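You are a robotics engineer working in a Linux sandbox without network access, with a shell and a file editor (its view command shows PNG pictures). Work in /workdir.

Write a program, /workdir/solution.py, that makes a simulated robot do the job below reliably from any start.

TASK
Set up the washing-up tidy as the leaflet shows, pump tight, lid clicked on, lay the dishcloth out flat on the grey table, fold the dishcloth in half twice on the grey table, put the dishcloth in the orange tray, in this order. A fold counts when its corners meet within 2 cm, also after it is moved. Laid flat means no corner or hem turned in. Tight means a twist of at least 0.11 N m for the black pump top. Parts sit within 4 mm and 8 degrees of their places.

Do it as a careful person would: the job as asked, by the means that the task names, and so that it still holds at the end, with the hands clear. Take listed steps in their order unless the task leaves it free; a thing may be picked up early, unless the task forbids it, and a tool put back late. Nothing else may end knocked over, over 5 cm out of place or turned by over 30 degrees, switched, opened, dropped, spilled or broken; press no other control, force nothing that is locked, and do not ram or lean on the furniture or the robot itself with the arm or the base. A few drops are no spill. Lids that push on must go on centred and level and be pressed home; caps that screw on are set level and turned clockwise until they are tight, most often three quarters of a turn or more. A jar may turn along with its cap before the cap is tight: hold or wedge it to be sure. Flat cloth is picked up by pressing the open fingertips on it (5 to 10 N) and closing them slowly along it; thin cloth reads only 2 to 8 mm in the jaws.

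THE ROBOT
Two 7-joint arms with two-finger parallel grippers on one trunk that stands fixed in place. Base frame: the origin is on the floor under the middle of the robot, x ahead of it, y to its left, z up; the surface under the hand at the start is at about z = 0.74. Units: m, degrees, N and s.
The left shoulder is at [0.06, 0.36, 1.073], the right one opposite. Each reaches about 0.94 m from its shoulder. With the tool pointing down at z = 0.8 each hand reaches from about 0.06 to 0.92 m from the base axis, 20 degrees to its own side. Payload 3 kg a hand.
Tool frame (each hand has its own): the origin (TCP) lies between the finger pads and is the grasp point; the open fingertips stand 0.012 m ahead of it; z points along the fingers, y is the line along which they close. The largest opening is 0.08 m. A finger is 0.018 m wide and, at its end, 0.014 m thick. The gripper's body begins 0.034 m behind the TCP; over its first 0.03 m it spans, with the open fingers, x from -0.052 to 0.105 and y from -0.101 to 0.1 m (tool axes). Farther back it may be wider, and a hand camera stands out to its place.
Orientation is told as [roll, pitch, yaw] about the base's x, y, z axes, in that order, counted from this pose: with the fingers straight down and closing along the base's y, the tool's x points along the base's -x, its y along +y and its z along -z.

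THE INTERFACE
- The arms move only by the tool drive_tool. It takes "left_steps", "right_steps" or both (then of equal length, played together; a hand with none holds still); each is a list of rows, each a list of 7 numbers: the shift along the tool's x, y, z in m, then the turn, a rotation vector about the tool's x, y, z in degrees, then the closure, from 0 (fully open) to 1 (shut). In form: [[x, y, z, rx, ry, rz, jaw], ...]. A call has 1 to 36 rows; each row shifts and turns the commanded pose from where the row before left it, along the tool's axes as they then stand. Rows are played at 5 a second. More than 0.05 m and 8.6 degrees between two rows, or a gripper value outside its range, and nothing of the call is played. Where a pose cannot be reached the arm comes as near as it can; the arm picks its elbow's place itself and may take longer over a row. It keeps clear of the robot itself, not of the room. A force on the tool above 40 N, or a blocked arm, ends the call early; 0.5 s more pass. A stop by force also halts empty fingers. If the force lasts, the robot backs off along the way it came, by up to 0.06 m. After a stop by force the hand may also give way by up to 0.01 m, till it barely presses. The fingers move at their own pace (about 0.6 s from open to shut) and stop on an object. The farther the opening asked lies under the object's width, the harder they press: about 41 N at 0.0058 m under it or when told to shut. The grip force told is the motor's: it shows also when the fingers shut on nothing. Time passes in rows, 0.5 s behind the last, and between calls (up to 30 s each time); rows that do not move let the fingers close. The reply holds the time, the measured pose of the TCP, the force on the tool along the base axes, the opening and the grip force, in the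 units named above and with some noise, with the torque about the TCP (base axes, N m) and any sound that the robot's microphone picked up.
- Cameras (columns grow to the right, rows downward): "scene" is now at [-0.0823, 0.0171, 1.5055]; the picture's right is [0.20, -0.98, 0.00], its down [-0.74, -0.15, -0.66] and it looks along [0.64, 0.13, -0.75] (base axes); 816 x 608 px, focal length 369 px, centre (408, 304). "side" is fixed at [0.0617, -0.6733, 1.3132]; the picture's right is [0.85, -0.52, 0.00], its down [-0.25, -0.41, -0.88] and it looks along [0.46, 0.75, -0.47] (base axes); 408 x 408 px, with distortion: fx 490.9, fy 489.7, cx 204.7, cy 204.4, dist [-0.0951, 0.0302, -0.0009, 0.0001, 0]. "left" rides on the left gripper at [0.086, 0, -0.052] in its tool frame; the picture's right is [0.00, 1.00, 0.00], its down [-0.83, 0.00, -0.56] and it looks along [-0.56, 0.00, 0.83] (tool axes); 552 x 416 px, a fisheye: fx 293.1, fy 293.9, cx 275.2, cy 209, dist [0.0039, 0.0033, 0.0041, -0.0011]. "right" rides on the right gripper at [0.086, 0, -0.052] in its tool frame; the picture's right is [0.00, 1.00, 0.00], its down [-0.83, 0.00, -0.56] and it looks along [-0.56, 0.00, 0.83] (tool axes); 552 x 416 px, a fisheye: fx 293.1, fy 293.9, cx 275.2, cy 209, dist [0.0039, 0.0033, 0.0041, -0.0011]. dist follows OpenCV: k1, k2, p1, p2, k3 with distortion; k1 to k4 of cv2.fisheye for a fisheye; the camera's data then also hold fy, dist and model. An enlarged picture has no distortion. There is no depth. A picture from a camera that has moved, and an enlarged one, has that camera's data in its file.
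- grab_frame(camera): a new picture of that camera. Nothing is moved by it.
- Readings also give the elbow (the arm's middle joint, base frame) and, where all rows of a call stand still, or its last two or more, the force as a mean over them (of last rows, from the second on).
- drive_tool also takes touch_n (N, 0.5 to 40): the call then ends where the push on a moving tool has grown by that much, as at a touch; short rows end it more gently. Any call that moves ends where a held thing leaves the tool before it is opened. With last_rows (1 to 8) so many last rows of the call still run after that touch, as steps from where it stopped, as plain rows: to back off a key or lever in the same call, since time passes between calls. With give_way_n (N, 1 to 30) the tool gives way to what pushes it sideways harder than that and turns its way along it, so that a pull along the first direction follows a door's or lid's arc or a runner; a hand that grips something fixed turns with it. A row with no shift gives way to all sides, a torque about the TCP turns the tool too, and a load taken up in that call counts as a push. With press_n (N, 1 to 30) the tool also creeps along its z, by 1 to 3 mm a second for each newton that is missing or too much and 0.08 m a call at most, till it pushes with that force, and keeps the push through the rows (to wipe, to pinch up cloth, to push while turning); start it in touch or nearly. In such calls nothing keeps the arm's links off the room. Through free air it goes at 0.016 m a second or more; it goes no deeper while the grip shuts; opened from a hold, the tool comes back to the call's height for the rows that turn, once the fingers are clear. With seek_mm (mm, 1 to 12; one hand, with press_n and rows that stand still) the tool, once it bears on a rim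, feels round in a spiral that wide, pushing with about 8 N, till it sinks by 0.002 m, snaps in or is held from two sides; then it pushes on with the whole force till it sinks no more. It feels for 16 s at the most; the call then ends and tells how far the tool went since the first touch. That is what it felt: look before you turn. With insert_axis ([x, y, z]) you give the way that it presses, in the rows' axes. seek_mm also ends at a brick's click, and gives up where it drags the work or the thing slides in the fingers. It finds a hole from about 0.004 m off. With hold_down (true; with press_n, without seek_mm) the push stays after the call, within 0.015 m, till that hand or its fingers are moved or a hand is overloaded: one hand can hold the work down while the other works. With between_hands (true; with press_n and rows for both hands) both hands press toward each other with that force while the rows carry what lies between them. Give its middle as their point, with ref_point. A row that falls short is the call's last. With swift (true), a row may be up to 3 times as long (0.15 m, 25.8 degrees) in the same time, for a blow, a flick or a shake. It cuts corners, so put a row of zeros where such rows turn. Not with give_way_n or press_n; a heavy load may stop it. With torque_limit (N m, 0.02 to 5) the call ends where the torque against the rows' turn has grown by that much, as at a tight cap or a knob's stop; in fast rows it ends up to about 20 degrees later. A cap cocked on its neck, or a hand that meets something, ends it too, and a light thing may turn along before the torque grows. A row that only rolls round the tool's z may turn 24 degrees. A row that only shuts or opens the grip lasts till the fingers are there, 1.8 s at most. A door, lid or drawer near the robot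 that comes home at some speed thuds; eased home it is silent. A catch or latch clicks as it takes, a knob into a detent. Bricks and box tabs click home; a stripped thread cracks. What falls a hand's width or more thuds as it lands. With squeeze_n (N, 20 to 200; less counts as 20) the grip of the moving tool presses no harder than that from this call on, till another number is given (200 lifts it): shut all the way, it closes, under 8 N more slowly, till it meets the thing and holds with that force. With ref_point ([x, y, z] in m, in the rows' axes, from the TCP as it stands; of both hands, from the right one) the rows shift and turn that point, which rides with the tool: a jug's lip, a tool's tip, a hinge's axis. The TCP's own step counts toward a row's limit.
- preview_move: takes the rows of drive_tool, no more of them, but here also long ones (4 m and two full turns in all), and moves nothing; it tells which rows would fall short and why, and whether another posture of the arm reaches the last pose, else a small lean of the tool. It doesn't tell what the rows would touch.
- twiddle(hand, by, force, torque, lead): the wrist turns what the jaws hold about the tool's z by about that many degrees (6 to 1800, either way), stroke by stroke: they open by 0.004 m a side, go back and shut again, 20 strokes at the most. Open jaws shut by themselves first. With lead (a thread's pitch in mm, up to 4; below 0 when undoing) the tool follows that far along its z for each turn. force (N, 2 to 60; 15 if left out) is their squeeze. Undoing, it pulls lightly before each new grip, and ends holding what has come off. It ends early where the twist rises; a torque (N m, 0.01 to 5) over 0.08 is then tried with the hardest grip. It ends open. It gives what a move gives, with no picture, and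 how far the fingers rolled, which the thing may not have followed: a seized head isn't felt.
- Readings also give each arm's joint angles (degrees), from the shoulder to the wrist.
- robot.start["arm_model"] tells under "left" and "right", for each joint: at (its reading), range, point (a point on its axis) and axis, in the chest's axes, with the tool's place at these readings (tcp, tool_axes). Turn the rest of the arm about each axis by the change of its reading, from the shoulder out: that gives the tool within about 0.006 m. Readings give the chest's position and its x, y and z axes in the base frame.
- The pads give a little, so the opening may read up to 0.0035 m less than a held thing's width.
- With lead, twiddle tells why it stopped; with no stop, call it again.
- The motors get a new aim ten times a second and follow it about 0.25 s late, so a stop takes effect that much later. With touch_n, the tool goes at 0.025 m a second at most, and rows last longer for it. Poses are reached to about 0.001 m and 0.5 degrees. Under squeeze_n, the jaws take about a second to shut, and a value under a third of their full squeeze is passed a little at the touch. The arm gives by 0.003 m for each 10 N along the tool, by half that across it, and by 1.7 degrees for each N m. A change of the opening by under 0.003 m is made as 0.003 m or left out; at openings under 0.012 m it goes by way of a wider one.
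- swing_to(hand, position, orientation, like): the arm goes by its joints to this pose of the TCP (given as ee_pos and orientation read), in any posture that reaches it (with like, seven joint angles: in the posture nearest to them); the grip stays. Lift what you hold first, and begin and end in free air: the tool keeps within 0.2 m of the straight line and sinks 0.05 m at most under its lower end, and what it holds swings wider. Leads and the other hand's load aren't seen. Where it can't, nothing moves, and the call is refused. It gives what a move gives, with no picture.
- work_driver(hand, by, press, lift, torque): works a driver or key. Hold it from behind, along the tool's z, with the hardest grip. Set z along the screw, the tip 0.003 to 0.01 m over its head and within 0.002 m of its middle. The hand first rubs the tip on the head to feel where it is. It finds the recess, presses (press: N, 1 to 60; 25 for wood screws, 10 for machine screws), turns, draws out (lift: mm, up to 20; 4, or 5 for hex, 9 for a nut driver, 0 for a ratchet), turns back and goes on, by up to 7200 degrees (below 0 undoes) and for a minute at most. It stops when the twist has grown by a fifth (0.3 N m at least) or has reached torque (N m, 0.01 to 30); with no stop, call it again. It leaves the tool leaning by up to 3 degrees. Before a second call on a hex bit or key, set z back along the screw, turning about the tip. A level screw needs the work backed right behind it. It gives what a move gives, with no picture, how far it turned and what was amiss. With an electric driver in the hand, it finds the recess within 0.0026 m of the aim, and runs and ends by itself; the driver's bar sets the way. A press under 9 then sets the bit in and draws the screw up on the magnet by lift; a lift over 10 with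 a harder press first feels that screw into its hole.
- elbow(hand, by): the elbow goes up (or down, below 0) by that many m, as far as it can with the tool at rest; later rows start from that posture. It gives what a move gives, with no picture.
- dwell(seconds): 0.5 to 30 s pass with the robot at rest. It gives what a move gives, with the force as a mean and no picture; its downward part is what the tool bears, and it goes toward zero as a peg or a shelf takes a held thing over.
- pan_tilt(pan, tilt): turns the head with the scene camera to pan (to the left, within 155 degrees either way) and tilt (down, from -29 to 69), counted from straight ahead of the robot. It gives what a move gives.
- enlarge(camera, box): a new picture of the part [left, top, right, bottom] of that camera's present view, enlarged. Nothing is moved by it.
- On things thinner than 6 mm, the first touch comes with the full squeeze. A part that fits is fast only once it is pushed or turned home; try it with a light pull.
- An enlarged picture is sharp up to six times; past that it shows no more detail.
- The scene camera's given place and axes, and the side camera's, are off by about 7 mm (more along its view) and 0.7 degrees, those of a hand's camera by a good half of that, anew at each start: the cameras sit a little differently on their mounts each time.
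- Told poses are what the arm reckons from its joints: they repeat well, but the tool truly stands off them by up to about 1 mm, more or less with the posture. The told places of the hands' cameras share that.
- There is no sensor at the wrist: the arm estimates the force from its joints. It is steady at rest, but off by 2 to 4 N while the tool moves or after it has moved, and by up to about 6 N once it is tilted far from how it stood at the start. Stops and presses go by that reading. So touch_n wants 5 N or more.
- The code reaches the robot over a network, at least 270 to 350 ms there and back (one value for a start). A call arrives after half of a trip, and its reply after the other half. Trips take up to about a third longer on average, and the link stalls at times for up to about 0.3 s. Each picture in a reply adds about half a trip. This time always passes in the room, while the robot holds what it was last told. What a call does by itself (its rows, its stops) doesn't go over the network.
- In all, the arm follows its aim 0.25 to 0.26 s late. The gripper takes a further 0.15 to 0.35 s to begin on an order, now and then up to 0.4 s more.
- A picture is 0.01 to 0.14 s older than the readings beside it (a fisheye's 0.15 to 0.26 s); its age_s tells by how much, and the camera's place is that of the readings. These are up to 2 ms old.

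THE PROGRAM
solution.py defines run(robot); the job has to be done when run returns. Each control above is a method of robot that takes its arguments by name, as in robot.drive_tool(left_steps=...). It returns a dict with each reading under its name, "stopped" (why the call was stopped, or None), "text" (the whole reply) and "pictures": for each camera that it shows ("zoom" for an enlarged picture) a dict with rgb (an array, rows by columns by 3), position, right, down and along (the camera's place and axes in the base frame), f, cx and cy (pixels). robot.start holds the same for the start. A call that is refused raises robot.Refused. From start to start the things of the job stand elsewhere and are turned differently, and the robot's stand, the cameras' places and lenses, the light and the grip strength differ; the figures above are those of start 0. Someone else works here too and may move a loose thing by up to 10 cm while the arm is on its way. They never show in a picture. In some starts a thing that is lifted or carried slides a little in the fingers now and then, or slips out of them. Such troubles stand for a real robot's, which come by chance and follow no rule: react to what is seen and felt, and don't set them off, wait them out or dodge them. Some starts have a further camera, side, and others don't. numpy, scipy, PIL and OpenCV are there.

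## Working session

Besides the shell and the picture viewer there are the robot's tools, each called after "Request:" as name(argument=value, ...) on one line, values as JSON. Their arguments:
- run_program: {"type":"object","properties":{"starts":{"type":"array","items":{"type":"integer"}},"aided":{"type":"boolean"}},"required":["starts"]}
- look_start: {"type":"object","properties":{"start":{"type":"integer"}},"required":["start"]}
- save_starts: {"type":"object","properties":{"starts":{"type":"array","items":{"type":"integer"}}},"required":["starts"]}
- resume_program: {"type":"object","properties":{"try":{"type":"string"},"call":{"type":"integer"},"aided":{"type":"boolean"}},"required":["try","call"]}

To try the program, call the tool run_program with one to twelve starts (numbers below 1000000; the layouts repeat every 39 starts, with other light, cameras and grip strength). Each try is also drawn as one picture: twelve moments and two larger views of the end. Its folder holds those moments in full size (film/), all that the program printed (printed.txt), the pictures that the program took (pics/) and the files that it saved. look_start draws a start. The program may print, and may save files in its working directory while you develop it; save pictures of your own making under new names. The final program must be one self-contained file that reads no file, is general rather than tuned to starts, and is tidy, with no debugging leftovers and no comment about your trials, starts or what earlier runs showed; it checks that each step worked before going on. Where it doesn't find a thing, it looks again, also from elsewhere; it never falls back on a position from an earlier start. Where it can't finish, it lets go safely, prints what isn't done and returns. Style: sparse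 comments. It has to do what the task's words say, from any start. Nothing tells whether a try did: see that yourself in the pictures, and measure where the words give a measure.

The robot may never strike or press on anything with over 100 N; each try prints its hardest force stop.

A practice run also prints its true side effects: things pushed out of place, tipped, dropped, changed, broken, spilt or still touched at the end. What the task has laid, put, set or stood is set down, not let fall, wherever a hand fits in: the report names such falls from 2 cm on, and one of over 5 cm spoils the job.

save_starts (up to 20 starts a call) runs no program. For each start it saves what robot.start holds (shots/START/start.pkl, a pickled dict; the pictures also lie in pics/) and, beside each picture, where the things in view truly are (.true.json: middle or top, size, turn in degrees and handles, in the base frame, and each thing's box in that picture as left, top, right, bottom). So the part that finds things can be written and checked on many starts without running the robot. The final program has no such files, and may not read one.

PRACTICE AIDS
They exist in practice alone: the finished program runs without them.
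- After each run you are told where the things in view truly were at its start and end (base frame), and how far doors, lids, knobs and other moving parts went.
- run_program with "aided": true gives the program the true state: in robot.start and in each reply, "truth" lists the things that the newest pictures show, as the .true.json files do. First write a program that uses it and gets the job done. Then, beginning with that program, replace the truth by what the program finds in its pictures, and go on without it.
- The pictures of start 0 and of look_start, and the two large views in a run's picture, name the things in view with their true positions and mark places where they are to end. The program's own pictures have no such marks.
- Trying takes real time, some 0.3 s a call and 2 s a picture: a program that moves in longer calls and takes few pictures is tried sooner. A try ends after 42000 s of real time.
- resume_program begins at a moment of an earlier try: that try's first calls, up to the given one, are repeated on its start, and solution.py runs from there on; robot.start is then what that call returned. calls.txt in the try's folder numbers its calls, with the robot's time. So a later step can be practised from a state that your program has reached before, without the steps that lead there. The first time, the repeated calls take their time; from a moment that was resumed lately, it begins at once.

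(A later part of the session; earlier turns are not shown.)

```bash
cd /workdir; cat src/g_laundry.py
```

```text
# ---------------------------------------------------------------- the dishcloth

# How to pinch a corner: how far inside it, at what angle to its bisector, and from what opening.
Nip = namedtuple('Nip', 'depth angle opening')
NIPS = [Nip(0.031, 90, 0.046), Nip(0.02, 0, 0.036), Nip(0.026, 90, 0.056)]
FLIPS = (-90, 90)
HEM_GRIP, CORNER_GRIP = 0.018, 0.026
NARROWEST = 0.056  # half the least distance between the two grips
SCOOPED = 9  # steps in a scoop
# What a gap of at least this width between stand and table allows: the hand's tilt, the overhang of a hem and of a corner,
# and how far behind and below the table's edge the cloth may hang.
Slot = namedtuple('Slot', 'width tilt hem corner behind below')
SLOTS = [Slot(0.11, 35, 0.019, 0.027, 0.05, 0.07), Slot(0.06, 20, 0.013, 0.021, 0.035, 0.07), Slot(0, 20, 0.011, 0.015, 0.035, 0)]


def pressing(pos, closing, gap):
    return [Mark(pos + 0.034 * UP, closing, 0, gap, 0.025), Mark(pos + 0.0135 * UP, closing, 0, gap, 0.005)]


def pinching(pos, closing, gap):
    way = pressing(pos, closing, gap)
    return way + [way[1]._replace(gap=0.014, pace=0.0023), way[1]._replace(gap=0, pace=0.03), Mark(pos + 0.03 * UP, closing, 0, 0, 0.01)]


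def stroking(corner, inward, closing):
    """Skims outward over a corner, which turns back what stands up there, and pats it down."""
    way = [(0.1, 0.05, 0.04), (0.095, 0.02, 0.015), (0.06, 0.0175, 0.015), (0.012, 0.0175, 0.01), (0.012, 0.013, 0.002), (0.012, 0.05, 0.02)]
    return [Mark(corner + inset * inward + height * UP, closing, 0, 0, pace) for inset, height, pace in way]


def dropping(pos, closing, side):
    low = at_height(pos, TABLE + 0.024)
    return [Mark(low, closing, 0, gap, 0.01) for gap in (0, 0.014, 0.046)] + [Mark(low + (0.02, 0.02 * side, 0.09), closing, 0, 0.046, 0.02)]


def scooping(tip, front, depth, tilt):
    """The lower finger goes under cloth that overhangs the table, turns it up and waits there for the other finger."""
    sine, cosine, overhang = np.sin(np.radians(tilt)), np.cos(np.radians(tilt)), front - tip[0]
    outside, under, top = -overhang - 0.008, min(depth * sine + 0.002 - 0.87 * overhang, -0.003), depth + 0.004 - overhang
    sunk = min(0.027, 0.078 * sine - 0.014)
    fingertip = [(outside, 0.025, 0.078, 0.025), (outside, -0.4 * sunk, 0.078, 0.012), (outside + 0.6 * sunk * sine, -sunk, 0.078, 0.006),
                 (under, -sunk, 0.078, 0.012), (under, -0.01, 0.078, 0.005), (0.6 * under + 0.4 * top, 0.002, 0.078, 0.005),
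                 (top, 0.014, 0.06, 0.005), (top, 0.014, 0.014, 0.005), (top, 0.014, 0, 0.03)]
    clear_of_stand = lambda x, z: vec(max(front + x, STAND + 0.016 + max(-1.3 * z, 0) * sine), tip[1], TABLE + z)
    return [Mark(clear_of_stand(x, z) + gap / 2 * vec(cosine, 0, sine) - 0.012 * vec(sine, 0, -cosine), 0, tilt, gap, pace)
            for x, z, gap, pace in fingertip]


def landing(goal, tilt, side):
    """Lays a scooped hem down on `goal` and sweeps the rear finger over it."""
    end = goal + (0.012 * np.sin(np.radians(tilt)) - 0.028, 0, 0.028)
    return [Mark(end, 0, -tilt, gap, 0.015) for gap in (0, 0.014, 0.022)] + [
        Mark(end + (0.04, 0, 0.004), 0, -0.8 * tilt, 0.022, 0.012), Mark(end + (0.04, 0.02 * side, 0.08), 0, -0.3 * tilt, 0.022, 0.02)]


def paging(tip, goal, tilt, end_tilt):
    """Carries a scooped hem over to the far one like a page."""
    arc = [(0.14, 0.25, tilt), (0.325, 0.375, 0.6 * tilt), (0.5, 0.41, 0), (0.675, 0.36, -0.6 * end_tilt), (0.81, 0.24, -end_tilt)]
    return [Mark(tip + share * (goal - tip) + height * norm(goal - tip) * UP, 0, angle, 0, 0.02) for share, height, angle in arc]


def stowing(start, goal, turn, tilt, end_tilt):
    """Lifts the packet by its corner and trails it down so that this corner ends on `goal`."""
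    lifted, over = start + (0.13, 0, 0.22), goal + 0.21 * heading(turn) + 0.25 * UP
    way = [Mark(start + (0.04, 0, 0.08), 0, tilt, 0, 0.025)] + [Mark(lifted + s * (over - lifted), s * turn, 15, 0, 0.025) for s in (0, 0.5, 1)]
    trail = [(0.2, 0.2, 0), (0.13, 0.14, 0), (0.07, 0.085, 0), (0.024, 0.04, 0), (0.024, 0.04, 0.014), (0.024, 0.042, 0.026),
             (-0.02, 0.055, 0.026), (-0.02, 0.12, 0.026)]
    return way + [Mark(goal + reach * heading(turn) + height * UP, turn, end_tilt, gap, 0.015) for reach, height, gap in trail]


class Laundry:
    """Lays the dishcloth flat, folds it and puts it in the tray, which is slid out of the way meanwhile."""

    def __init__(self, body, room, eyes):
        self.body, self.room, self.eyes, self.crew = body, room, eyes, Crew(body, room)
        self.front, self.near = room.front, min(room.front + 0.027, 0.46)
        self.lane = np.clip(room.wall - 0.609, -0.025, 0.02 if self.front > 0.27 else 0.005)
        self.middle = vec(self.front + 0.2, self.lane, TABLE)
        self.centre, self.edge = room.cloth[:, :3].mean(0), None
        self.slot = min((slot for slot in SLOTS if slot.width < self.front - STAND), key=lambda slot: -slot.width)
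        self.home, self.rounds, self.fumbles = None, iter(range(80)), 0

    def work(self):
        self.home = self.eyes.find_tray()
        for attempt in range(4):
            try:
                self.make_room()
                quad = self.lay_flat()
                for step in (self.fold, self.fold, self.stow):
                    quad = np.roll(self.check_shape(self.insist(step, quad)), 1, 0)
                tray = self.room.things['tray']
                if (np.abs((quad - tray.pos) @ tray.axes) > np.array(BOXES['tray']) / 2).any():
                    raise Trouble('the dishcloth is not in the tray')
                return
            except Trouble as trouble:
                log('TROUBLE', trouble)  #DEV
                self.withdraw()
                if attempt == 3:
                    self.move_tray(self.home)
                    raise trouble

    def insist(self, step, quad):
        """Repeats a step that fails, for as long as the cloth keeps its shape."""
        self.quad = quad
        for _ in range(3):
            try:
                return step(self.quad)
            except Trouble as trouble:
                log('TROUBLE', trouble)  #DEV
                self.withdraw()
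                seen = self.look()
                if self.pull_in(seen):
                    seen = self.look()
                self.quad = matched(seen.quad(), self.quad)
                if np.abs(sides_of(self.quad) - sides_of(quad)).max() > 0.01:
                    raise trouble
        raise Trouble('the dishcloth cannot be gripped')

    def withdraw(self):
        """Lowers what is still held over the table, lets go and lifts the hands."""
        holding = [hand for hand in self.crew.hands if hand.jaw == 1 and hand.gap > 0.001 and hand.pos[2] > TABLE + 0.06]
        if holding:
            self.body.play({hand: hand.path(vec(self.front + 0.27, hand.pos[1], TABLE + 0.05), step=1, count=20) for hand in holding})
        for hand in self.crew.hands:
            if hand.pos[2] < TABLE + 0.06 or hand in holding:
                hand.set_gap(max(hand.gap, 0.03))
                hand.move(at_height(hand.pos, max(hand.pos[2], TABLE + 0.1)))

    def look(self):
        seen = self.eyes.find_cloth(at_height(self.centre, TABLE))
        self.centre, self.edge = at_height(seen.centre, TABLE), seen.edge
        return seen

    def make_room(self):
        """Gets the cloth off the tray and the tray to the back of the table."""
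        parked = upright((min(self.front + 0.55, 0.94), self.room.wall - 0.789, TABLE), 90)
        for _ in range(3):
            seen, tray = self.look(), self.room.things['tray']
            inside = solids_of('tray', tray)[0](seen.grid[seen.mask > 0] + 0.008 * UP) < -0.004
            if inside.mean() < 0.003:
                break
            if inside.mean() > 0.25:
                self.drag_out(self.centre + 0.004 * UP)
            else:
                self.slide(self.centre, self.centre + 0.08 * LEFT)
        self.move_tray(parked)

    def move_tray(self, goal):
        """Slides the tray by its near rim, sideways at the front of the table and lengthwise along the counter."""
        crew = self.crew
        for _ in range(6):
            tray = self.eyes.find_tray()
            ahead = [max((sign * pose.axes[:, 1] for sign in (1, -1)), key=lambda a: a[0]) for pose in (tray, goal)]
            (start, end), yaws = (pose.pos - 0.1185 * a + 0.02 * UP for pose, a in zip((tray, goal), ahead)), bearing(np.array(ahead))
            if norm(tray.pos - goal.pos) < 0.012 and abs(yaws[1] - yaws[0]) < 6:
                return
            back = int(end[0] > start[0])
            bend = vec(min(start[0], end[0]), (start, end)[back][1], end[2]), yaws[back]
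            way = lambda pos, yaw: [
                Mark(start + 0.03 * UP, yaws[0], 0, 0.03, 0.025), Mark(start, yaws[0], 0, 0.03, 0.01), Mark(start, yaws[0], 0, 0, 0.03),
                Mark(*bend, 0, 0, 0.02), Mark(pos, yaw, 0, 0, 0.025), Mark(pos, yaw, 0, 0.03, 0.03), Mark(pos + 0.1 * UP, yaw, 0, 0.03, 0.03)]
            stops = [(0, (end, yaws[1]))] + [(8, stop) for stop in (bend, ((bend[0] + end) / 2, yaws[back])) if norm(stop[0] - start) > 0.03]
            courses = lambda hand: [Course(cost + abs(lean) / 10 + 2 * hand.side + 2, steps_of(hand, way(*stop), flip, lean), stop)
                                    for cost, stop in stops for flip in FLIPS for lean in (0, -8, 8, -16, 16)]
            plan = crew.alone(courses, 'tray')
            hand = next(iter(plan))
            crew.arrive(plan)
            if crew.perform(plan, 1, 2, touch_n=8) or crew.perform(plan, 2, 3) or hand.gap < 0.001:
                crew.back_out(plan)
            else:
                crew.perform(plan, 3)
                pos, yaw = plan[hand].tag
                self.room.things['tray'] = upright(at_height(pos, TABLE) + 0.1185 * heading(yaw), yaw + 90)
        raise Trouble('the tray does not go where it should')

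    def slide(self, start, end, turn=0.0, gap=0.07):
        """Drags the cloth under the fingertips; they bear near its leading edge, since what is pushed ahead of them may buckle."""
        ahead = unit(end - start)
        along, across = ((self.edge - start) @ axis for axis in (ahead, np.cross(UP, ahead)))
        reach = min(along[(along > 0) & (np.abs(across) < 0.045)], default=0) * (gap > 0 and abs(turn) < 30)

        def courses(hand):
            way = lambda arm, closing: pressing(start + arm, closing, gap) + [
                Mark(start + share * (end - start) + spin(share * turn * UP) @ arm + height * UP, closing + share * turn, 0, gap, 0.012)
                for share, height in ((0.33, 0.0135), (0.67, 0.0135), (1, 0.0135), (1, 0.07))]
            spare = lambda closing: max(reach - 0.055 - 0.042 * abs(heading(closing) @ ahead), 0)
            return [Course(40 * (spare(closing) - lead), steps_of(hand, way(lead * ahead, closing), 90), (closing, round(lead, 3)))
                    for closing in range(-180, 180, 30) for lead in np.unique(np.linspace(0, spare(closing), 3))]

        log('SLIDE', start[:2].round(3), end[:2].round(3), round(turn)); mark(start, end)  #DEV
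        plan = self.crew.alone(courses)
        self.crew.arrive(plan)
        self.crew.bear(plan, 4, None)
        self.centre = self.centre + (end - start) * (gap > 0)

    def pull_in(self, seen):
        """Slides the cloth onto the table if it hangs over the edge; gives whether it did."""
        overhangs = seen.edge[:, 0].min() < self.front + 0.003
        if overhangs:
            start = vec(max(self.centre[0], self.front + 0.04), self.centre[1:])
            self.slide(start, start + 0.05 * AHEAD)
        return overhangs

    def drag_out(self, pos):
        """Picks the cloth up with one hand and trails it over the free part of the table."""
        stops = [pos + 0.3 * UP, self.middle + (-0.1, 0, 0.33), self.middle + (0.13, 0, 0.04)]

        def courses(hand):
            way = lambda closing: pinching(pos, closing, 0.056) + [Mark(p, closing, 0, 0, 0.03) for p in stops] + dropping(stops[-1], closing, 0)
            return [Course(0, steps_of(hand, way(closing), 90), closing) for closing in range(-180, 180, 30)]

        log('DRAG OUT'); mark(pos, text='drag out')  #DEV
        plan = self.crew.alone(courses, 'tray')
        self.crew.arrive(plan)
        self.crew.bear(plan, 8, 4)
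        self.crew.check_grip(plan, 0.0012, 0.03)
        self.crew.perform(plan, 4)
        self.centre = self.middle

    def lay_flat(self):
        """Spreads the cloth by two corners, then turns it over and smooths it till it is quite flat."""
        tugs, misses, shares, smoothed, swivelled, passes = 0, 0, [], False, False, 0.9
        for _ in self.rounds:
            seen = self.look()
            try:
                if self.pull_in(seen):
                    continue
                if seen.share > 0.95 and not smoothed:
                    smoothed = True
                    self.smooth(seen.quad(), (2, 1), (3, 0))
                    continue
                flat = shares and seen.share > 0.9 and seen.flaw() < passes
                if flat and sides_of(seen.quad())[0] < CLOTH.mean():
                    return seen.quad()
                gaining = len(shares) < (4 if seen.share > 0.9 else 2) or seen.share > max(shares) + 0.03
                if flat or not gaining and not swivelled and seen.share > 0.75:
                    shares, smoothed, swivelled = [0] if flat else [], False, True
                    self.swivel(seen.quad())
                elif gaining and misses < 3 and seen.share > 0.55 and np.diff(seen.near_side()) > 0.19:
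                    smoothed = False
                    self.turn_over(seen)
                    misses, shares, passes = 0, shares + [seen.share], max(passes + 0.1 * (seen.share > 0.9), 1)
                elif seen.share < 0.45 and tugs < 2 and self.tug(seen):
                    tugs += 1
                else:
                    self.spread(seen, misses)
                    tugs, misses, shares, smoothed, swivelled = 0, 0, [], False, False
            except Trouble:
                log('TROUBLE', sys.exc_info()[1])  #DEV
                tugs, misses = 0, misses + 1
                self.withdraw()
        raise Trouble('the dishcloth does not lie flat')

    def swivel(self, quad):
        """Gives the cloth a quarter turn, with the hands on two opposite corners if they can."""
        centre, end = quad.mean(0), self.middle + 0.02 * AHEAD
        log('SWIVEL'); mark(text='swivel')  #DEV
        for quarter, corners in ((90, quad[[3, 1]]), (-90, quad[[0, 2]])):
            turn = quarter + 90 - bearing(quad[0] - quad[1])

            def courses(hand):
                arm = 0.65 * (corners[int(hand.side < 0)] - centre)
                way = lambda closing: pressing(centre + arm, closing, 0.03) + [
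                    Mark(centre + min(2 * s, 1) * (end - centre) + spin(s * turn * UP) @ arm + height * UP, closing + s * turn, 0, 0.03, 0.012)
                    for s, height in [(n / 8, 0.0135) for n in range(1, 9)] + [(1, 0.07)]]
                return [Course(0, steps_of(hand, way(closing), 90), closing) for closing in range(-180, 180, 30)]

            try:
                plan = self.crew.together(courses)
            except Trouble:
                continue
            self.crew.arrive(plan)
            self.centre = end
            return self.crew.bear(plan, 4, None)
        self.slide(centre, end, 90)

    def smooth(self, quad, *groups):
        inward = unit(unit(np.roll(quad, 1, 0) - quad) + unit(np.roll(quad, -1, 0) - quad))
        log('SMOOTH'); mark(text='smooth')  #DEV
        for group in groups:
            way = lambda closing: sum((stroking(quad[i], inward[i], closing) for i in group), [])
            plan = self.crew.alone(lambda hand: [Course(0, steps_of(hand, way(closing), 90), closing) for closing in range(-180, 180, 30)])
            self.crew.arrive(plan)
            self.crew.perform(plan, 1)

    def tug(self, seen):
        """Draws out the less clear end of the likeliest hem; gives whether there was need."""
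        for first, second in seen.hems()[:1]:
            tip, chord = max(first, second, key=lambda tip: tip.misfit), first.pos - second.pos
            start = at_height(tip.pos, TABLE) + 0.016 * heading(tip.inward)
            end = start + 0.06 * unit(unit(start - self.centre) + 0.5 * unit(np.cross(chord, UP)))
            if (tip.misfit > 0.2 or norm(chord) < 0.17) and min(start[0], end[0]) > self.front + 0.03:
                log('TUG %.2f %.2f' % (first.misfit, second.misfit)); mark(first.pos, second.pos, text='tug')  #DEV
                try:
                    self.slide(start, end, gap=0)
                except Trouble:
                    return False
                return True
        return False

    def laying(self, y, drop):
        """Places for a held hem, from which what hangs below it is drawn over the table's edge onto its top."""
        back, end = self.front - self.slot.behind, self.near + drop
        ramp = np.linspace((back, y, TABLE + drop + 0.025 - self.slot.below), (end - 0.04, y, TABLE + 0.051), 5)
        return [vec(back, y, TABLE + drop + 0.05), *ramp, vec(end, y, TABLE + 0.036)]

    def spread(self, seen, misses):
        """Hangs the cloth from the likeliest hem and lays it down."""
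        hems = [hem for hem in seen.hems() if min(tip.pos[0] for tip in hem) > self.front + 0.008][:3]
        first = misses // len(NIPS) % max(len(hems), 1)
        for tips in hems[first:] + hems[:first]:
            for away in (True, False):
                ends = tips if away else tips[::-1]
                if abs(wrap(90 - bearing(ends[0].pos - ends[1].pos))) < 115:
                    try:
                        plan, steps = self.plan_spread(dict(zip(self.crew.hands, ends)), NIPS[misses % len(NIPS)], away)
                    except Trouble:
                        continue
                    log('SPREAD', 'away' if away else 'toward', ['%.2f' % t.misfit for t in ends], 'nip', misses % 3); mark(*(t.pos for t in ends), text='spread')  #DEV
                    return self.hang_and_lay(plan, steps, 0.0065 + 0.0007 * misses)
            if self.present(*tips):
                return
        tip = min(seen.tips(), key=lambda tip: tip.misfit, default=None)
        self.drag_out(at_height(tip.pos, TABLE) + 0.03 * heading(tip.inward) if tip and misses % 2 == 0 else self.centre)

    def present(self, left, right):
        """Slides the cloth so that these tips lie side by side at its back; gives whether there was need."""
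        turn, end = wrap(90 - bearing(left.pos - right.pos)), self.middle + 0.02 * AHEAD
        end[1] -= (spin(turn * UP) @ ((left.pos + right.pos) / 2 - self.centre))[1]
        needed = abs(turn) > 20 or norm(end - self.centre) > 0.05
        if needed:
            self.slide(self.centre, end, np.clip(turn, -90, 90))
        return needed

    def plan_spread(self, tips, nip, away):
        """Gives a plan, and a function for its steps once the span between the hands is known."""
        places = {hand: at_height(tip.pos, TABLE) + nip.depth * heading(tip.inward) for hand, tip in tips.items()}
        bar = places[self.body.left] - places[self.body.right]
        swing, low = wrap(90 - bearing(bar)), places[self.body.right] + bar / 2 + 0.07 * UP
        top = vec(np.clip(low[0] - 0.1 * away, max(self.front + 0.1, 0.42), 0.62), self.lane, TABLE + 0.37)

        def steps(hand, style, span, drop=0.305):
            (flip, skew, lean, end_lean), inward = style, tips[hand].inward
            start, arm = inward + nip.angle + skew, hand.side * unit(bar) * max(0.46 * norm(bar), 0.1)
            turn = swing + wrap((180 + 45 * hand.side if away else -45 * hand.side) - inward - swing) - skew
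            way = pinching(places[hand], start, nip.opening)
            way += [Mark(low + s * (top - low) + spin(s * swing * UP) @ arm, start + s * turn, 0, 0, 0.045 if s else 0.01)
                    for s in np.linspace(0, 1, 7)]
            way += [Mark(top + hand.side * span / 2 * LEFT, start + turn, 0, 0, 0.0035)]
            way += [Mark(pos, start + turn, 0, 0, 0.03) for pos in self.laying(self.lane + hand.side * span / 2, drop)]
            way += dropping(way[-1].pos, start + turn, hand.side)
            return steps_of(hand, way, flip, np.interp(range(len(way)), [5, 11], [lean, end_lean]))

        leans = [(0, 0), (0, -15), (0, 15), (-15, 0), (15, 0), (-15, -15), (15, 15), (-25, -15), (25, 15)]
        styles = [(flip, skew, *lean) for flip in FLIPS for skew in (0, -20, 20) for lean in leans]
        courses = lambda hand: [Course(abs(s[1]) / 15 + abs(s[2]) / 15 + abs(s[3]) / 30, steps(hand, s, 0.196) + steps(hand, s, 0.28, 0.25)[12:], s)
                                for s in styles]
        return self.crew.together(courses), steps

    def hang_and_lay(self, plan, steps, thickest):
        crew, (left, right) = self.crew, self.crew.hands
        crew.arrive(plan)
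        crew.bear(plan, 8, 4)
        crew.check_grip(plan, 0.0012, thickest)
        crew.perform(plan, 4, 5)
        if crew.perform(plan, 5, 6, **({'touch_n': 7} if norm(left.pos - right.pos) < 0.2 else {})):
            crew.back_out(plan)
            raise Trouble('the two grips are too close along the cloth')
        crew.perform(plan, 6, 12)
        if min(left.gap, right.gap) > 0.0008 and norm(left.pos - right.pos) < 0.32:
            crew.play({hand: steps(hand, course.tag, 0.33)[12:13] for hand, course in plan.items()}, touch_n=5)
        span = max(norm(left.pos - right.pos) - 0.004, 0.196)
        log('   SPAN %.3f' % span, left.gap, right.gap)  #DEV
        crew.play({hand: steps(hand, course.tag, span, CLOTH[int(span < 0.26)] - 0.025)[13:] for hand, course in plan.items()})
        self.centre = self.middle

    def offer(self, quad, count, y, overhang):
        """Slides the cloth till its first one or two corners hang over the table's edge; gives its corners."""
        goal = vec(self.front - overhang, y, TABLE)
        for _ in range(4):
            turn = -bearing(quad[2] - quad[0] if count == 1 else np.cross(quad[0] - quad[1], UP))
            centre, point = quad.mean(0), quad[:count].mean(0)
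            told_offer(quad, count, goal)  #DEV
            if np.abs(quad[:count, 0] - goal[0]).max() < 0.006 and abs(point[1] - y) < 0.015 and abs(turn) < 8:
                return quad
            end = goal + spin(turn * UP) @ (centre - point)
            self.slide(centre, end + 0.003 * unit(end - centre), turn)
            meant = end + (quad - centre) @ spin(turn * UP).T
            self.quad = quad = matched(self.look().quad(), meant)
            # What droops shows less overhang than it has.
            droops = quad[:count, 0] < self.front - 0.003
            quad[:count, 0] = np.where(droops, np.minimum(quad, meant)[:count, 0], quad[:count, 0])
        raise Trouble('the dishcloth does not slide to the edge of the table')

    def scoop(self, plan, least):
        crew = self.crew
        crew.arrive(plan)
        if crew.perform(plan, 1, 2, touch_n=10) or crew.perform(plan, 2, 4, touch_n=10):
            crew.back_out(plan)
            raise Trouble('a finger has met something at the edge of the table')
        crew.perform(plan, 4, SCOOPED)
        self.fumbles += 1
        crew.check_grip(plan, least, 0.012)
        self.fumbles = 0

    def carry_hem(self, hem, courses_at):
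        """Scoops a hem of this length as far inside its corners as both hands can, since a corner slips off the finger, and goes on."""
        for half in np.arange(max(hem / 2 - 0.04 - 0.015 * min(self.fumbles, 2), NARROWEST), max(hem / 2 - 0.02, 0.07), 0.007):
            courses = lambda hand: courses_at(hand, hand.side * half)
            with suppress(Trouble):
                plan = self.crew.together(courses)
                break
        else:
            raise Trouble('the hands cannot reach the hem together')
        log('   inset %.0f' % (500 * hem - 1000 * half))  #DEV
        self.scoop(plan, 0.0012)
        if all(abs(hand.q[2] - course.station.q[2]) < 20 for hand, course in plan.items()):
            return self.crew.perform(plan, SCOOPED)
        log('   REPLAN')  #DEV
        # An arm has put its elbow elsewhere than planned.
        rest = lambda hand: [c._replace(steps=c.steps[SCOOPED:]) for c in courses(hand) if c.tag[0] == plan[hand].tag[0]]
        self.crew.perform(self.crew.together(rest, from_here=True), 0)

    def hem_courses(self, hand, tip, goal, arc, care=0.0):
        """Courses that scoop the hem at `tip`, follow arc(end tilt) and land it on `goal`."""
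        ways = {tilt: scooping(tip, self.front, HEM_GRIP, self.slot.tilt) + arc(tilt) + landing(goal, tilt, hand.side) for tilt in (25, 12, 0)}
        leans = [(lean, lean - hand.side * more) for lean in (0, -9, 9, -17, 17, -25, 25) for more in (0, 11)]
        return [Course(np.abs(lean).sum() / 30 + care * abs(lean[0]) + (25 - tilt) / 10,
                       steps_of(hand, way, flip, np.interp(range(len(way)), [10, 12], lean)), (flip, lean, tilt))
                for tilt, way in ways.items() for flip in FLIPS for lean in leans]

    def turn_over(self, seen):
        """Hangs the cloth from its near hem and lays it down again."""
        quad = seen.quad()
        ends, length = seen.near_side(), CLOTH[int(sides_of(quad)[0] < 0.295)]
        log('TURN OVER', ends.round(3), length); mark(text='turn over')  #DEV
        quad = self.offer(quad, 2, self.lane, self.slot.hem)

        def courses(hand, offset):
            tip = quad[0] + (ends.mean() - offset) * unit(quad[1] - quad[0])
            arc = lambda tilt: [Mark(tip + (0.035, 0, 0.14), 0, self.slot.tilt / 2, 0, 0.025)] + [
                Mark(pos, 0, -share * tilt, 0, 0.03) for pos, share in zip(self.laying(tip[1], length - 0.023), (0, 0, 0.2, 0.5, 0.8, 1))]
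            return self.hem_courses(hand, tip, vec(self.near + length, tip[1], TABLE), arc)

        self.carry_hem(ends[1] - ends[0], courses)
        self.centre = self.middle

    def fold(self, quad):
        """Folds the side from the first to the second corner onto the one opposite; gives where the corners should then be."""
        log('FOLD'); mark(text='fold')  #DEV
        first = sides_of(quad)[0] > 0.22
        allowance, layers, loose = (vec(0.007, -0.002, 0), 2, (2, 3)) if first else (vec(0.003, 0, 0), 4, (3,))
        if self.fumbles and first:
            self.smooth(quad, (0, 1))
        quad = self.offer(quad, 2, self.lane, self.slot.hem)
        near, far = quad[:2], quad[:1:-1]

        def courses(hand, offset):
            tip = near.mean(0) + offset * unit(near[0] - near[1])
            goal = far.mean(0) + (offset + 0.002 * hand.side) * unit(far[0] - far[1]) + allowance
            return self.hem_courses(hand, tip, goal, lambda tilt: paging(tip, goal, self.slot.tilt, tilt), 0.1)

        self.carry_hem(sides_of(quad)[0], courses)
        folded = np.vstack([(near + far) / 2, quad[2:]])
        with suppress(Trouble):
            self.smooth(folded + 0.0011 * layers * UP, loose)
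        return folded

    def check_shape(self, model):
        """The cloth's corners, if it has the model's shape."""
        self.centre = model.mean(0)
        seen = self.look()
        quad = matched(seen.quad(), model)
        errors = sides_of(quad) - sides_of(model)
        log('   SHAPE sides', np.round(sides_of(quad) * 1000), 'errors', np.round(errors * 1000), 'moved', np.round((quad - model)[:, :2] * 1000).tolist(), 'fill %.2f' % (seen.share * CLOTH.prod() / np.prod(sides_of(quad)) ** 0.5))  #DEV
        if np.abs(errors).max() > 0.012:
            raise Trouble('the corners of the dishcloth do not meet')
        return quad

    def stow(self, quad):
        """Takes the packet by its first corner, where all four of the cloth's lie, and lays it in the tray."""
        log('STOW'); mark(text='stow')  #DEV
        shape = (quad - quad[0]) @ spin(-bearing(quad[2] - quad[0]) * UP).T
        others = solids_of('tray', self.home) + self.room.solids('cloth', 'tray')[1:]
        ys = self.lane + np.arange(-0.04, 0.2, 0.01)
        hems = np.linspace(shape, np.roll(shape, 1, 0), 8).reshape(-1, 3)
        rooms = np.array([clearance(others, balls(hems + (self.front - 0.027, y, TABLE + 0.01))) for y in ys])
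        quad = self.offer(quad, 1, ys[np.minimum(rooms, 0.04).argmax()], self.slot.corner)
        self.move_tray(self.home)
        return self.lay_in(quad)

    def lay_in(self, quad):
        tray, sides = self.room.things['tray'], quad[[1, 3]] - quad[0]
        turns = [wrap(bearing(sign * tray.axes[:, 1]) - bearing(max(sides, key=norm))) for sign in (1, -1)]
        models = {turn: tray.pos + (quad - quad.mean(0)) @ spin(turn * UP).T for turn in turns}
        starts = {tilt: scooping(quad[0], self.front, CORNER_GRIP, tilt) for tilt in (self.slot.tilt, self.slot.tilt - 5)}
        ways = [(abs(turn) / 90 + (self.slot.tilt - tilt) / 3 + (35 - end_tilt) / 10,
                 start + stowing(start[-1].pos, models[turn][0], turn, tilt, end_tilt), turn)
                for turn in turns for tilt, start in starts.items() for end_tilt in (35, 20, 5)]
        courses = lambda hand: [Course(cost + abs(lean) / 15, steps_of(hand, way, flip, np.interp(range(len(way)), [9, 12], [0, lean])), turn)
                                for cost, way, turn in ways for flip in FLIPS for lean in (0, -12, 12, -24, 24)]
        plan = self.crew.alone(courses, 'tray')
        self.scoop(plan, 0.0035)
        self.crew.perform(plan, SCOOPED)
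        return models[next(iter(plan.values())).tag]
```

```bash
cd /workdir/dev; time python3 q2.py 20 2>&1 | cut -c1-220 | head -60
```

```text
0.19100000000000006 0.549 -0.025 [ 0.385 -0.181  0.74 ]
-- tray
     left cost 7.0 own 5.6 st 5.9  bad [] of 14 leeway 17 j2 q6 13 uns 0.00 arm 101(s2@4) palm 33(s19@2) fing 99(s2@3)
     left cost 12.3 own 12.0 st 12.2  bad [] of 11 leeway 45 j2 q6 30 uns 0.00 arm 61(s2@4) palm 54(s19@2) fing 102(s2@3)
   PLAN left 7.0 (array([ 0.6225, -0.24  ,  0.76  ]), np.float64(-1.2722218725854067e-14))
-- turn
TURN OVER [0.    0.275] 0.33
   offer off [31.  45.4] y -9 true - seen [[-211.0, -104.0, -740.0], [-225.0, 171.0, -740.0]]
SLIDE [ 0.383 -0.025] [ 0.342 -0.025] -3
     left cost 0.6 own 0.0 st 0.4 (-180, np.float64(0.066)) bad [] of 8 leeway 25 j4 q6 9 uns 0.00 arm 108(s20@3) palm 47(s20@2) fing 205(s18@1)
     left cost 0.7 own 0.0 st 0.4 (150, np.float64(0.072)) bad [] of 8 leeway 25 j4 q6 9 uns 0.00 arm 108(s20@3) palm 47(s20@2) fing 219(s18@0)
     right cost 2.2 own 0.0 st 0.6 (0, np.float64(0.066)) bad [] of 8 leeway 19 j4 q6 5 uns 0.00 arm 108(s20@5) palm 47(s20@2) fing 205(s18@1)
     right cost 2.5 own 0.0 st 0.7 (30, np.float64(0.072)) bad [] of 8 leeway 18 j4 q6 5 uns 0.00 arm 108(s20@5) palm 47(s20@2) fing 178(s18@1)
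   PLAN left 0.6 (-180, np.float64(0.066))
   offer off [ 0. -0.] y 0 true - seen [[-180.0, -112.0, -740.0], [-180.0, 162.0, -740.0]]
     left cost 45.0 own 1.3 st 1.8 (-90, (25, 14), 25) bad [] of 35 leeway 18 j4 q6 36 uns 0.00 arm 14(s0@18) palm -14(s4@32) fing 44(s4@19)
     left cost 45.4 own 1.7 st 2.2 (-90, (25, 25), 25) bad [] of 35 leeway 18 j4 q6 36 uns 0.00 arm 23(s0@17) palm -15(s4@32) fing 43(s4@19)
     right cost 6.0 own 0.8 st 3.3 (90, (-17, -6), 25) bad [] of 35 leeway 5 j4 q6 27 uns 0.21 arm 87(s4@32) palm 7(s19@31) fing 29(s19@19)
     right cost 6.3 own 1.1 st 3.6 (90, (-17, -17), 25) bad [] of 35 leeway 5 j4 q6 27 uns 0.21 arm 72(s4@32) palm 14(s20@31) fing 31(s19@19)
   PLAN both 94.0 (-90, (25, 14), 25) (90, (-17, -6), 25) apart -0.085
     left cost 45.1 own 1.3 st 1.8 (-90, (25, 14), 25) bad [] of 35 leeway 17 j4 q6 36 uns 0.00 arm 9(s0@18) palm -14(s4@32) fing 44(s4@19)
     left cost 45.5 own 1.7 st 2.2 (-90, (25, 25), 25) bad [] of 35 leeway 17 j4 q6 36 uns 0.00 arm 18(s0@17) palm -15(s4@32) fing 43(s4@19)
     right cost 6.7 own 1.1 st 3.9 (90, (-17, -17), 25) bad [] of 35 leeway 4 j4 q6 27 uns 0.24 arm 75(s4@32) palm 9(s19@31) fing 27(s19@19)
     right cost 7.6 own 2.1 st 4.8 (90, (-17, -6), 12) bad [] of 35 leeway 4 j4 q6 27 uns 0.24 arm 93(s20@4) palm 22(s19@31) fing 32(s19@19)
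   PLAN both 94.8 (-90, (25, 14), 25) (90, (-17, -17), 25) apart -0.086
     left cost 45.2 own 1.3 st 1.8 (-90, (25, 14), 25) bad [] of 35 leeway 16 j4 q6 36 uns 0.00 arm 4(s0@18) palm -14(s4@32) fing 44(s4@19)
     left cost 45.6 own 1.7 st 2.2 (-90, (25, 25), 25) bad [] of 35 leeway 16 j4 q6 36 uns 0.00 arm 13(s0@17) palm -15(s4@32) fing 43(s4@19)
     right cost 46.7 own 1.7 st 3.4 (90, (-25, -25), 25) bad [] of 35 leeway 7 j4 q6 33 uns 0.09 arm 69(s4@32) palm 8(s19@31) fing 26(s19@19)
     right cost 46.9 own 1.3 st 3.1 (90, (-25, -14), 25) bad [] of 35 leeway 7 j4 q6 33 uns 0.09 arm 83(s4@32) palm 1(s19@31) fing 25(s19@19)
   PLAN both 105.7 (-90, (17, 6), 25) (90, (9, 9), 12) apart 0.034
!!! the hands cannot reach the hem together
-- smooth
SMOOTH
     left cost 0.2 own 0.0 st 0.2 120 bad [] of 18 leeway 39 j4 q6 17 uns 0.00 arm 101(s3@16) palm 33(s19@5) fing 63(s19@4)
     left cost 0.2 own 0.0 st 0.2 -150 bad [] of 18 leeway 39 j4 q6 17 uns 0.00 arm 101(s3@16) palm 31(s19@5) fing 57(s19@4)
     right cost 3.6 own 0.0 st 0.8 -30 bad [] of 18 leeway 3 j4 q6 7 uns 1.62 arm 34(s3@13) palm 25(s19@5) fing 57(s19@4)
     right cost 3.6 own 0.0 st 0.8 0 bad [] of 18 leeway 3 j4 q6 7 uns 1.62 arm 34(s3@13) palm 25(s19@5) fing 57(s19@4)
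   PLAN left 0.2 120
     left cost 2.7 own 0.0 st 0.6 -180 bad [] of 18 leeway 9 j4 q6 13 uns 0.99 arm 14(s3@13) palm 25(s4@5) fing 78(s4@4)
     left cost 2.7 own 0.0 st 0.6 -150 bad [] of 18 leeway 9 j4 q6 13 uns 0.99 arm 14(s3@13) palm 30(s4@5) fing 76(s4@4)
     right cost 0.2 own 0.0 st 0.2 -60 bad [] of 18 leeway 31 j4 q6 13 uns 0.00 arm 108(s20@16) palm 36(s18@8) fing 79(s4@4)
     right cost 0.2 own 0.0 st 0.2 -90 bad [] of 18 leeway 31 j4 q6 13 uns 0.00 arm 108(s20@16) palm 34(s18@9) fing 85(s4@4)
   PLAN right 0.2 -60
-- fold
FOLD
   offer off [38. 38.] y 0 true - seen [[-218.0, -113.0, -740.0], [-218.0, 162.0, -740.0]]
SLIDE [ 0.383 -0.025] [ 0.342 -0.025] 0
     left cost 0.5 own 0.0 st 0.3 (-180, np.float64(0.068)) bad [] of 8 leeway 26 j4 q6 10 uns 0.00 arm 108(s20@5) palm 47(s20@2) fing 205(s18@1)
     left cost 0.6 own 0.0 st 0.3 (-150, np.float64(0.074)) bad [] of 8 leeway 25 j4 q6 9 uns 0.00 arm 108(s20@5) palm 47(s20@2) fing 179(s18@1)
     right cost 2.5 own 0.0 st 0.7 (0, np.float64(0.068)) bad [] of 8 leeway 18 j4 q6 5 uns 0.00 arm 108(s20@5) palm 47(s20@2) fing 205(s18@1)
     right cost 2.6 own 0.0 st 0.6 (-30, np.float64(0.074)) bad [] of 8 leeway 18 j4 q6 5 uns 0.00 arm 108(s20@5) palm 47(s20@2) fing 220(s18@0)
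   PLAN left 0.5 (-180, np.float64(0.068))
   offer off [0. 0.] y 0 true - seen [[-180.0, -113.0, -740.0], [-180.0, 162.0, -740.0]]
     left cost 4.9 own 0.0 st 3.0 (-90, (0, 0), 25) bad [] of 25 leeway 7 j4 q6 13 uns 0.40 arm 89(s4@22) palm 13(s4@22) fing 70(s4@17)
     left cost 5.3 own 1.3 st 3.4 (-90, (9, -2), 25) bad [] of 25 leeway 9 j4 q6 22 uns 0.19 arm 89(s4@22) palm 12(s4@22) fing 70(s4@17)
     right cost 7.6 own 2.5 st 4.9 (90, (-17, -6), 25) bad [] of 25 leeway 5 j4 q6 27 uns 0.18 arm 93(s20@4) palm 13(s19@22) fing 49(s19@17)
     right cost 8.0 own 2.8 st 5.3 (90, (-17, -17), 25) bad [] of 25 leeway 5 j4 q6 27 uns 0.18 arm 93(s20@4) palm 14(s20@21) fing 51(s19@17)
   PLAN both 16.0 (-90, (0, -11), 25) (90, (-17, -6), 12) apart 0.007
   inset 40
   HELD [0.004, 0.004]
real	0m13.235s
user	0m12.838s
sys	0m0.496s
```

```bash
cd /workdir; cat src/b_room.py; cat src/c_view.py; sed -n 1,140p src/a_core.py
```

```text
# ---------------------------------------------------------------- the things

# Round parts as stacked cylinders (radius, from, to) on their own z axis; the pump's spout lies along its x.
ROUND = {
    'bottle': [(0.025, 0, 0.076), (0.02, 0.076, 0.082), (0.013, 0.082, 0.0993)],
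    'dish': [(0.028, 0, 0.028)],
    'brush': [(0.0235, 0, 0.03), (0.016, 0.03, 0.064)],
    'tin': [(0.022, 0, 0.075)],
    'lid': [(0.0225, 0, 0.017)],
    'pump': [(0.003, 0, 0.05), (0.017, 0.05, 0.066), (0.01, 0.066, 0.09)]}
BOXES = {'base': (0.216, 0.08, 0.022), 'block': (0.048, 0.048, 0.056), 'tray': (0.19, 0.24, 0.022)}
WELLS = {'bottle': (-0.07, 0.026), 'dish': (0.0, 0.029), 'tin': (0.07, 0.023)}
STACKED = {'pump': ('bottle', 0.04), 'brush': ('dish', 0.004), 'lid': ('tin', 0.069)}
# In the leaflet's order: the heights to grip each part at, its width there, and how much higher it stands on the rim of its seat.
Part = namedtuple('Part', 'grips width rim')
PARTS = {'bottle': Part((0.069, 0.074), 0.05, 0.016), 'pump': Part((0.062,), 0.034, 0.0095), 'dish': Part((0.029,), 0.056, 0.016),
         'brush': Part((0.052,), 0.032, 0.024), 'tin': Part((0.052, 0.062), 0.044, 0.016), 'lid': Part((0.0185,), 0.045, 0.006)}
WELL_FLOOR = 0.006
COLLAR = 0.058


def upright(pos, yaw=0.0):
    return Pose(np.array(pos, float), spin(yaw * UP))


def on(pose, local):
    return pose.pos + np.asarray(local, float) @ pose.axes.T


def solids_of(name, pose):
    if name in BOXES:
        return [box(on(pose, UP * BOXES[name][2] / 2), BOXES[name], pose.axes)]
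    solids = [cylinder(pose.pos, pose.axes[:, 2], *part) for part in ROUND[name]]
    if name == 'pump':
        solids.append(box(on(pose, (0.02, 0, 0.086)), (0.028, 0.008, 0.008), pose.axes))
    return solids


def spheres_of(name, pose):
    rims = [(r * np.cos(a), r * np.sin(a), z) for r, *ends in ROUND[name] for z in ends for a in np.arange(8) * np.pi / 4]
    return balls(on(pose, rims), 0.002)


class Room:
    """What is known of where things are. The table stands square to the robot, between a wall on the left and a counter."""

    def __init__(self):
        self.things, self.fitted, self.lifted = {}, [], set()
        self.front, self.wall = 0.24, 0.53
        self.cloth = np.zeros((0, 4))

    def solids(self, *without):
        solids = [half_space(TABLE * UP, UP), half_space(vec(0, self.wall, 0), vec(0, -1, 0)),
                  half_space(vec(self.front + 0.71, 0, 0), vec(-1, 0, 0)),
                  box(vec(self.front + 0.4, self.wall - 1.4, 0.5), (0.9, 1.0, 0.86)), cylinder(vec(-0.15, 0, 0), UP, 0.1, 0, 1.7)]
        if 'base' not in self.things:
            return solids + [box(vec(0.7, 0.1, TABLE), (0.9, 1.2, 0.25)), box(vec(0.9, 0.3, TABLE), (0.4, 0.8, 0.56))]
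        solids.append(box(vec(self.leaflet_foot() + 0.096, self.wall - 0.29, TABLE + 0.1325), (0.012, 0.58, 0.335), spin([0, 36, 0])))
        if len(self.cloth) and 'cloth' not in without:
            solids.append(cluster(self.cloth))
        return solids + [s for name, pose in self.things.items() if name not in without for s in solids_of(name, pose)]

    def leaflet_foot(self):
        """The leaflet leans back from a line behind the base."""
        return max(self.front + 0.45, on(self.things['base'], lattice([-0.108, 0.108], [-0.04, 0.04], [0]))[:, 0].max())

    def seat(self, name):
        if name in WELLS:
            return on(self.things['base'], (WELLS[name][0], 0, WELL_FLOOR))
        holder, height = STACKED[name]
        return self.things[holder].pos + height * UP

    def place(self, name, pose):
        """Notes where a thing is; what is fitted to the base goes along with it."""
        self.things[name] = pose
        for part in self.fitted * (name == 'base'):
            self.things[part] = Pose(self.seat(part), self.things[part].axes)
# ---------------------------------------------------------------- pictures

LENS_AT = vec(0.086, 0, -0.052)
CLEAR_SIGHT = unit(vec(-0.375, 0, 0.927))  # middle of what a hand camera sees past the fingers


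class View:
    """A picture and its camera; `mount` corrects the camera's place and turn in the frame `holder`."""

    def __init__(self, picture, holder=np.eye(3), mount=np.zeros(6)):
        self.rgb = np.asarray(picture['rgb'], np.float32)
        self.told = Pose(vec(picture['position']), Rotation.from_matrix(np.c_[picture['right'], picture['down'], picture['along']]).as_matrix())
        self.focal = vec(picture['f'], picture.get('fy', picture['f']))
        self.centre = vec(picture['cx'], picture['cy'])
        self.fisheye = np.r_[1, picture['dist']][::-1] if picture.get('model') == 'fisheye' else None
        self.holder = holder
        self.correct(mount)

    def correct(self, mount):
        self.pos = self.told.pos + self.holder @ mount[:3]
        self.axes = spin(self.holder @ mount[3:]) @ self.told.axes

    def project(self, points):
        d = (points - self.pos) @ self.axes
        if self.fisheye is None:
            return self.centre + self.focal * d[..., :2] / np.maximum(d[..., 2:], 1e-6)
        off = np.maximum(norm(d[..., :2]), 1e-9)
        angle = np.arctan2(off, d[..., 2])
        return self.centre + self.focal * d[..., :2] * (angle * np.polyval(self.fisheye, angle ** 2) / off)[..., None]

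    def rays(self, pixels):
        flat = (pixels - self.centre) / self.focal
        depth = np.ones(flat.shape[:-1])
        if self.fisheye is not None:
            angle = off = np.maximum(norm(flat), 1e-9)
            for _ in range(4):
                angle = off / np.polyval(self.fisheye, angle ** 2)
            depth = off / np.tan(angle)
        return unit(np.concatenate([flat, depth[..., None]], -1)) @ self.axes.T

    def on_plane(self, pixels, z):
        rays = self.rays(pixels)
        return self.pos + rays * ((z - self.pos[2]) / rays[..., 2])[..., None]

    def shows(self, points):
        pixels = self.project(points)
        return pixels.min() > 8 and (self.rgb.shape[1::-1] - pixels).min() > 8

    def sample(self, points, image=None):
        pixels = self.project(points).astype(np.float32)
        return cv2.remap(self.rgb if image is None else image, pixels[..., 0], pixels[..., 1], cv2.INTER_LINEAR)


def disc(radius):
    return cv2.getStructuringElement(cv2.MORPH_ELLIPSE, (2 * radius + 1,) * 2)


def ground_grid(centre, half, step, yaw=0.0):
    """Points of a level square, rows running against its x and columns against its y."""
    line = -np.arange(-half, half + step / 2, step)
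    return centre + line[:, None, None] * heading(yaw) + line[None, :, None] * heading(yaw + 90)


def viewpoints(target, distance, leans=(0, 10, 20), yaws=np.arange(-180, 180, 15.0)):
    options = []
    for lean in leans:
        for yaw in yaws:
            axes = tool_axes(yaw, 22 - lean)
            options.append((target - axes @ (distance * CLEAR_SIGHT + LENS_AT), axes, abs(lean - leans[0]) / 10, None))
    return options
"""Sets up the washing-up tidy, lays the dishcloth flat, folds it twice and puts it in the tray."""
from collections import namedtuple
from contextlib import suppress

import cv2
import numpy as np
from scipy import ndimage
from scipy.optimize import least_squares
from scipy.spatial.transform import Rotation

TABLE = 0.74
STAND = 0.16  # front edge of the robot's stand, which is as high as the table
AHEAD, LEFT, UP = np.eye(3)
OPEN = 0.08
GIVE = 0.00045  # m per N that the arm yields downward


class Trouble(Exception):
    """A step did not work out."""


# ---------------------------------------------------------------- geometry

def vec(*parts):
    return np.hstack(parts).astype(float)


def norm(v):
    return np.linalg.norm(v, axis=-1)


def unit(v):
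    return v / np.maximum(norm(v), 1e-12)[..., None]


def wrap(angle, period=360.0):
    return (angle + period / 2) % period - period / 2


def heading(angle):
    a = np.radians(angle)
    return np.stack([np.cos(a), np.sin(a), np.zeros_like(a)], -1)


def bearing(v):
    return np.degrees(np.arctan2(v[..., 1], v[..., 0]))


def at_height(p, z):
    return vec(p[:2], z)


def spin(rotvec):
    return Rotation.from_rotvec(rotvec, degrees=True).as_matrix()


def spin_of(matrix):
    return Rotation.from_matrix(matrix).as_rotvec(degrees=True)


def tool_axes(yaw, pitch=0.0, roll=0.0):
    return Rotation.from_euler('xyz', [roll, pitch, yaw], degrees=True).as_matrix() * [-1, 1, -1]


def apply(matrix, v):
    return (matrix @ v[..., None])[..., 0]


def lattice(*ranges):
    return np.stack(np.meshgrid(*ranges, indexing='ij'), -1).reshape(-1, len(ranges))


def balls(points, radius=0.0):
    points = np.atleast_2d(points)
    return np.c_[points, np.full(len(points), radius)]


# ---------------------------------------------------------------- obstacles

def box(centre, size, axes=np.eye(3)):
    def distance(points):
        d = np.abs((points - centre) @ axes) - np.asarray(size) / 2
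        return norm(np.maximum(d, 0)) + np.minimum(d.max(-1), 0)
    return distance


def cylinder(foot, axis, radius, low, high):
    def distance(points):
        d = points - foot
        along = d @ axis
        across = np.sqrt(np.maximum((d * d).sum(-1) - along ** 2, 0)) - radius
        beyond = np.maximum(low - along, along - high)
        return np.hypot(np.maximum(across, 0), np.maximum(beyond, 0)) + np.minimum(np.maximum(across, beyond), 0)
    return distance


def half_space(point, normal):
    return lambda points: (points - point) @ normal


def cluster(spheres):
    def distance(points):
        squares = (points ** 2).sum(-1)[..., None] - 2 * points @ spheres[:, :3].T + (spheres[:, :3] ** 2).sum(-1)
        return (np.sqrt(np.maximum(squares, 0)) - spheres[:, 3]).min(-1)
    return distance


def clearance(solids, spheres):
    """Least distance of each set of spheres (..., n, 4) from the solids."""
    least = np.full(spheres.shape[:-2], 1.0)
    for solid in solids:
        least = np.minimum(least, (solid(spheres[..., :3]) - spheres[..., 3]).min(-1))
    return least


def separation(first, second):
    """Least distance between two sets of spheres (..., n, 4)."""
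    a, b = first[..., :3], second[..., :3]
    squares = (a ** 2).sum(-1)[..., :, None] - 2 * a @ np.swapaxes(b, -1, -2) + (b ** 2).sum(-1)[..., None, :]
    return (np.sqrt(np.maximum(squares, 0)) - first[..., :, None, 3] - second[..., None, :, 3]).min((-1, -2))


def carried(spheres, pos, axes):
    centres = spheres[:, :3] @ np.swapaxes(axes, -1, -2) + pos[..., None, :]
    return np.concatenate([centres, np.broadcast_to(spheres[:, 3:], centres.shape[:-1] + (1,))], -1)


def finger_spheres(gap):
    outline = [(0, 0.012), (0.014, 0.012), (0, -0.002), (0.016, -0.002), (0.021, -0.014), (0.027, -0.027)]
    return balls([(x, side * (gap / 2 + y), z) for side in (-1, 1) for x in (-0.009, 0, 0.009) for y, z in outline])


PALM = np.vstack([
    balls(lattice([-0.012, 0.012], np.linspace(-0.093, 0.093, 15), [-0.043]), 0.009),
    balls(lattice([0], np.linspace(-0.082, 0.082, 7), [-0.062, -0.09]), 0.022),
    balls(lattice([-0.043], [-0.008, 0.008], [-0.051, -0.073]), 0.01),
    balls([(0.094, 0, -0.062)], 0.021),
    balls(np.linspace((0.03, 0, -0.09), (0.075, 0, -0.07), 5), 0.009),
    balls(lattice([0], [0], [-0.125, -0.155, -0.2]), 0.046),
    balls(lattice([0], [-0.075, 0.075], [-0.13]), 0.026)])
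```

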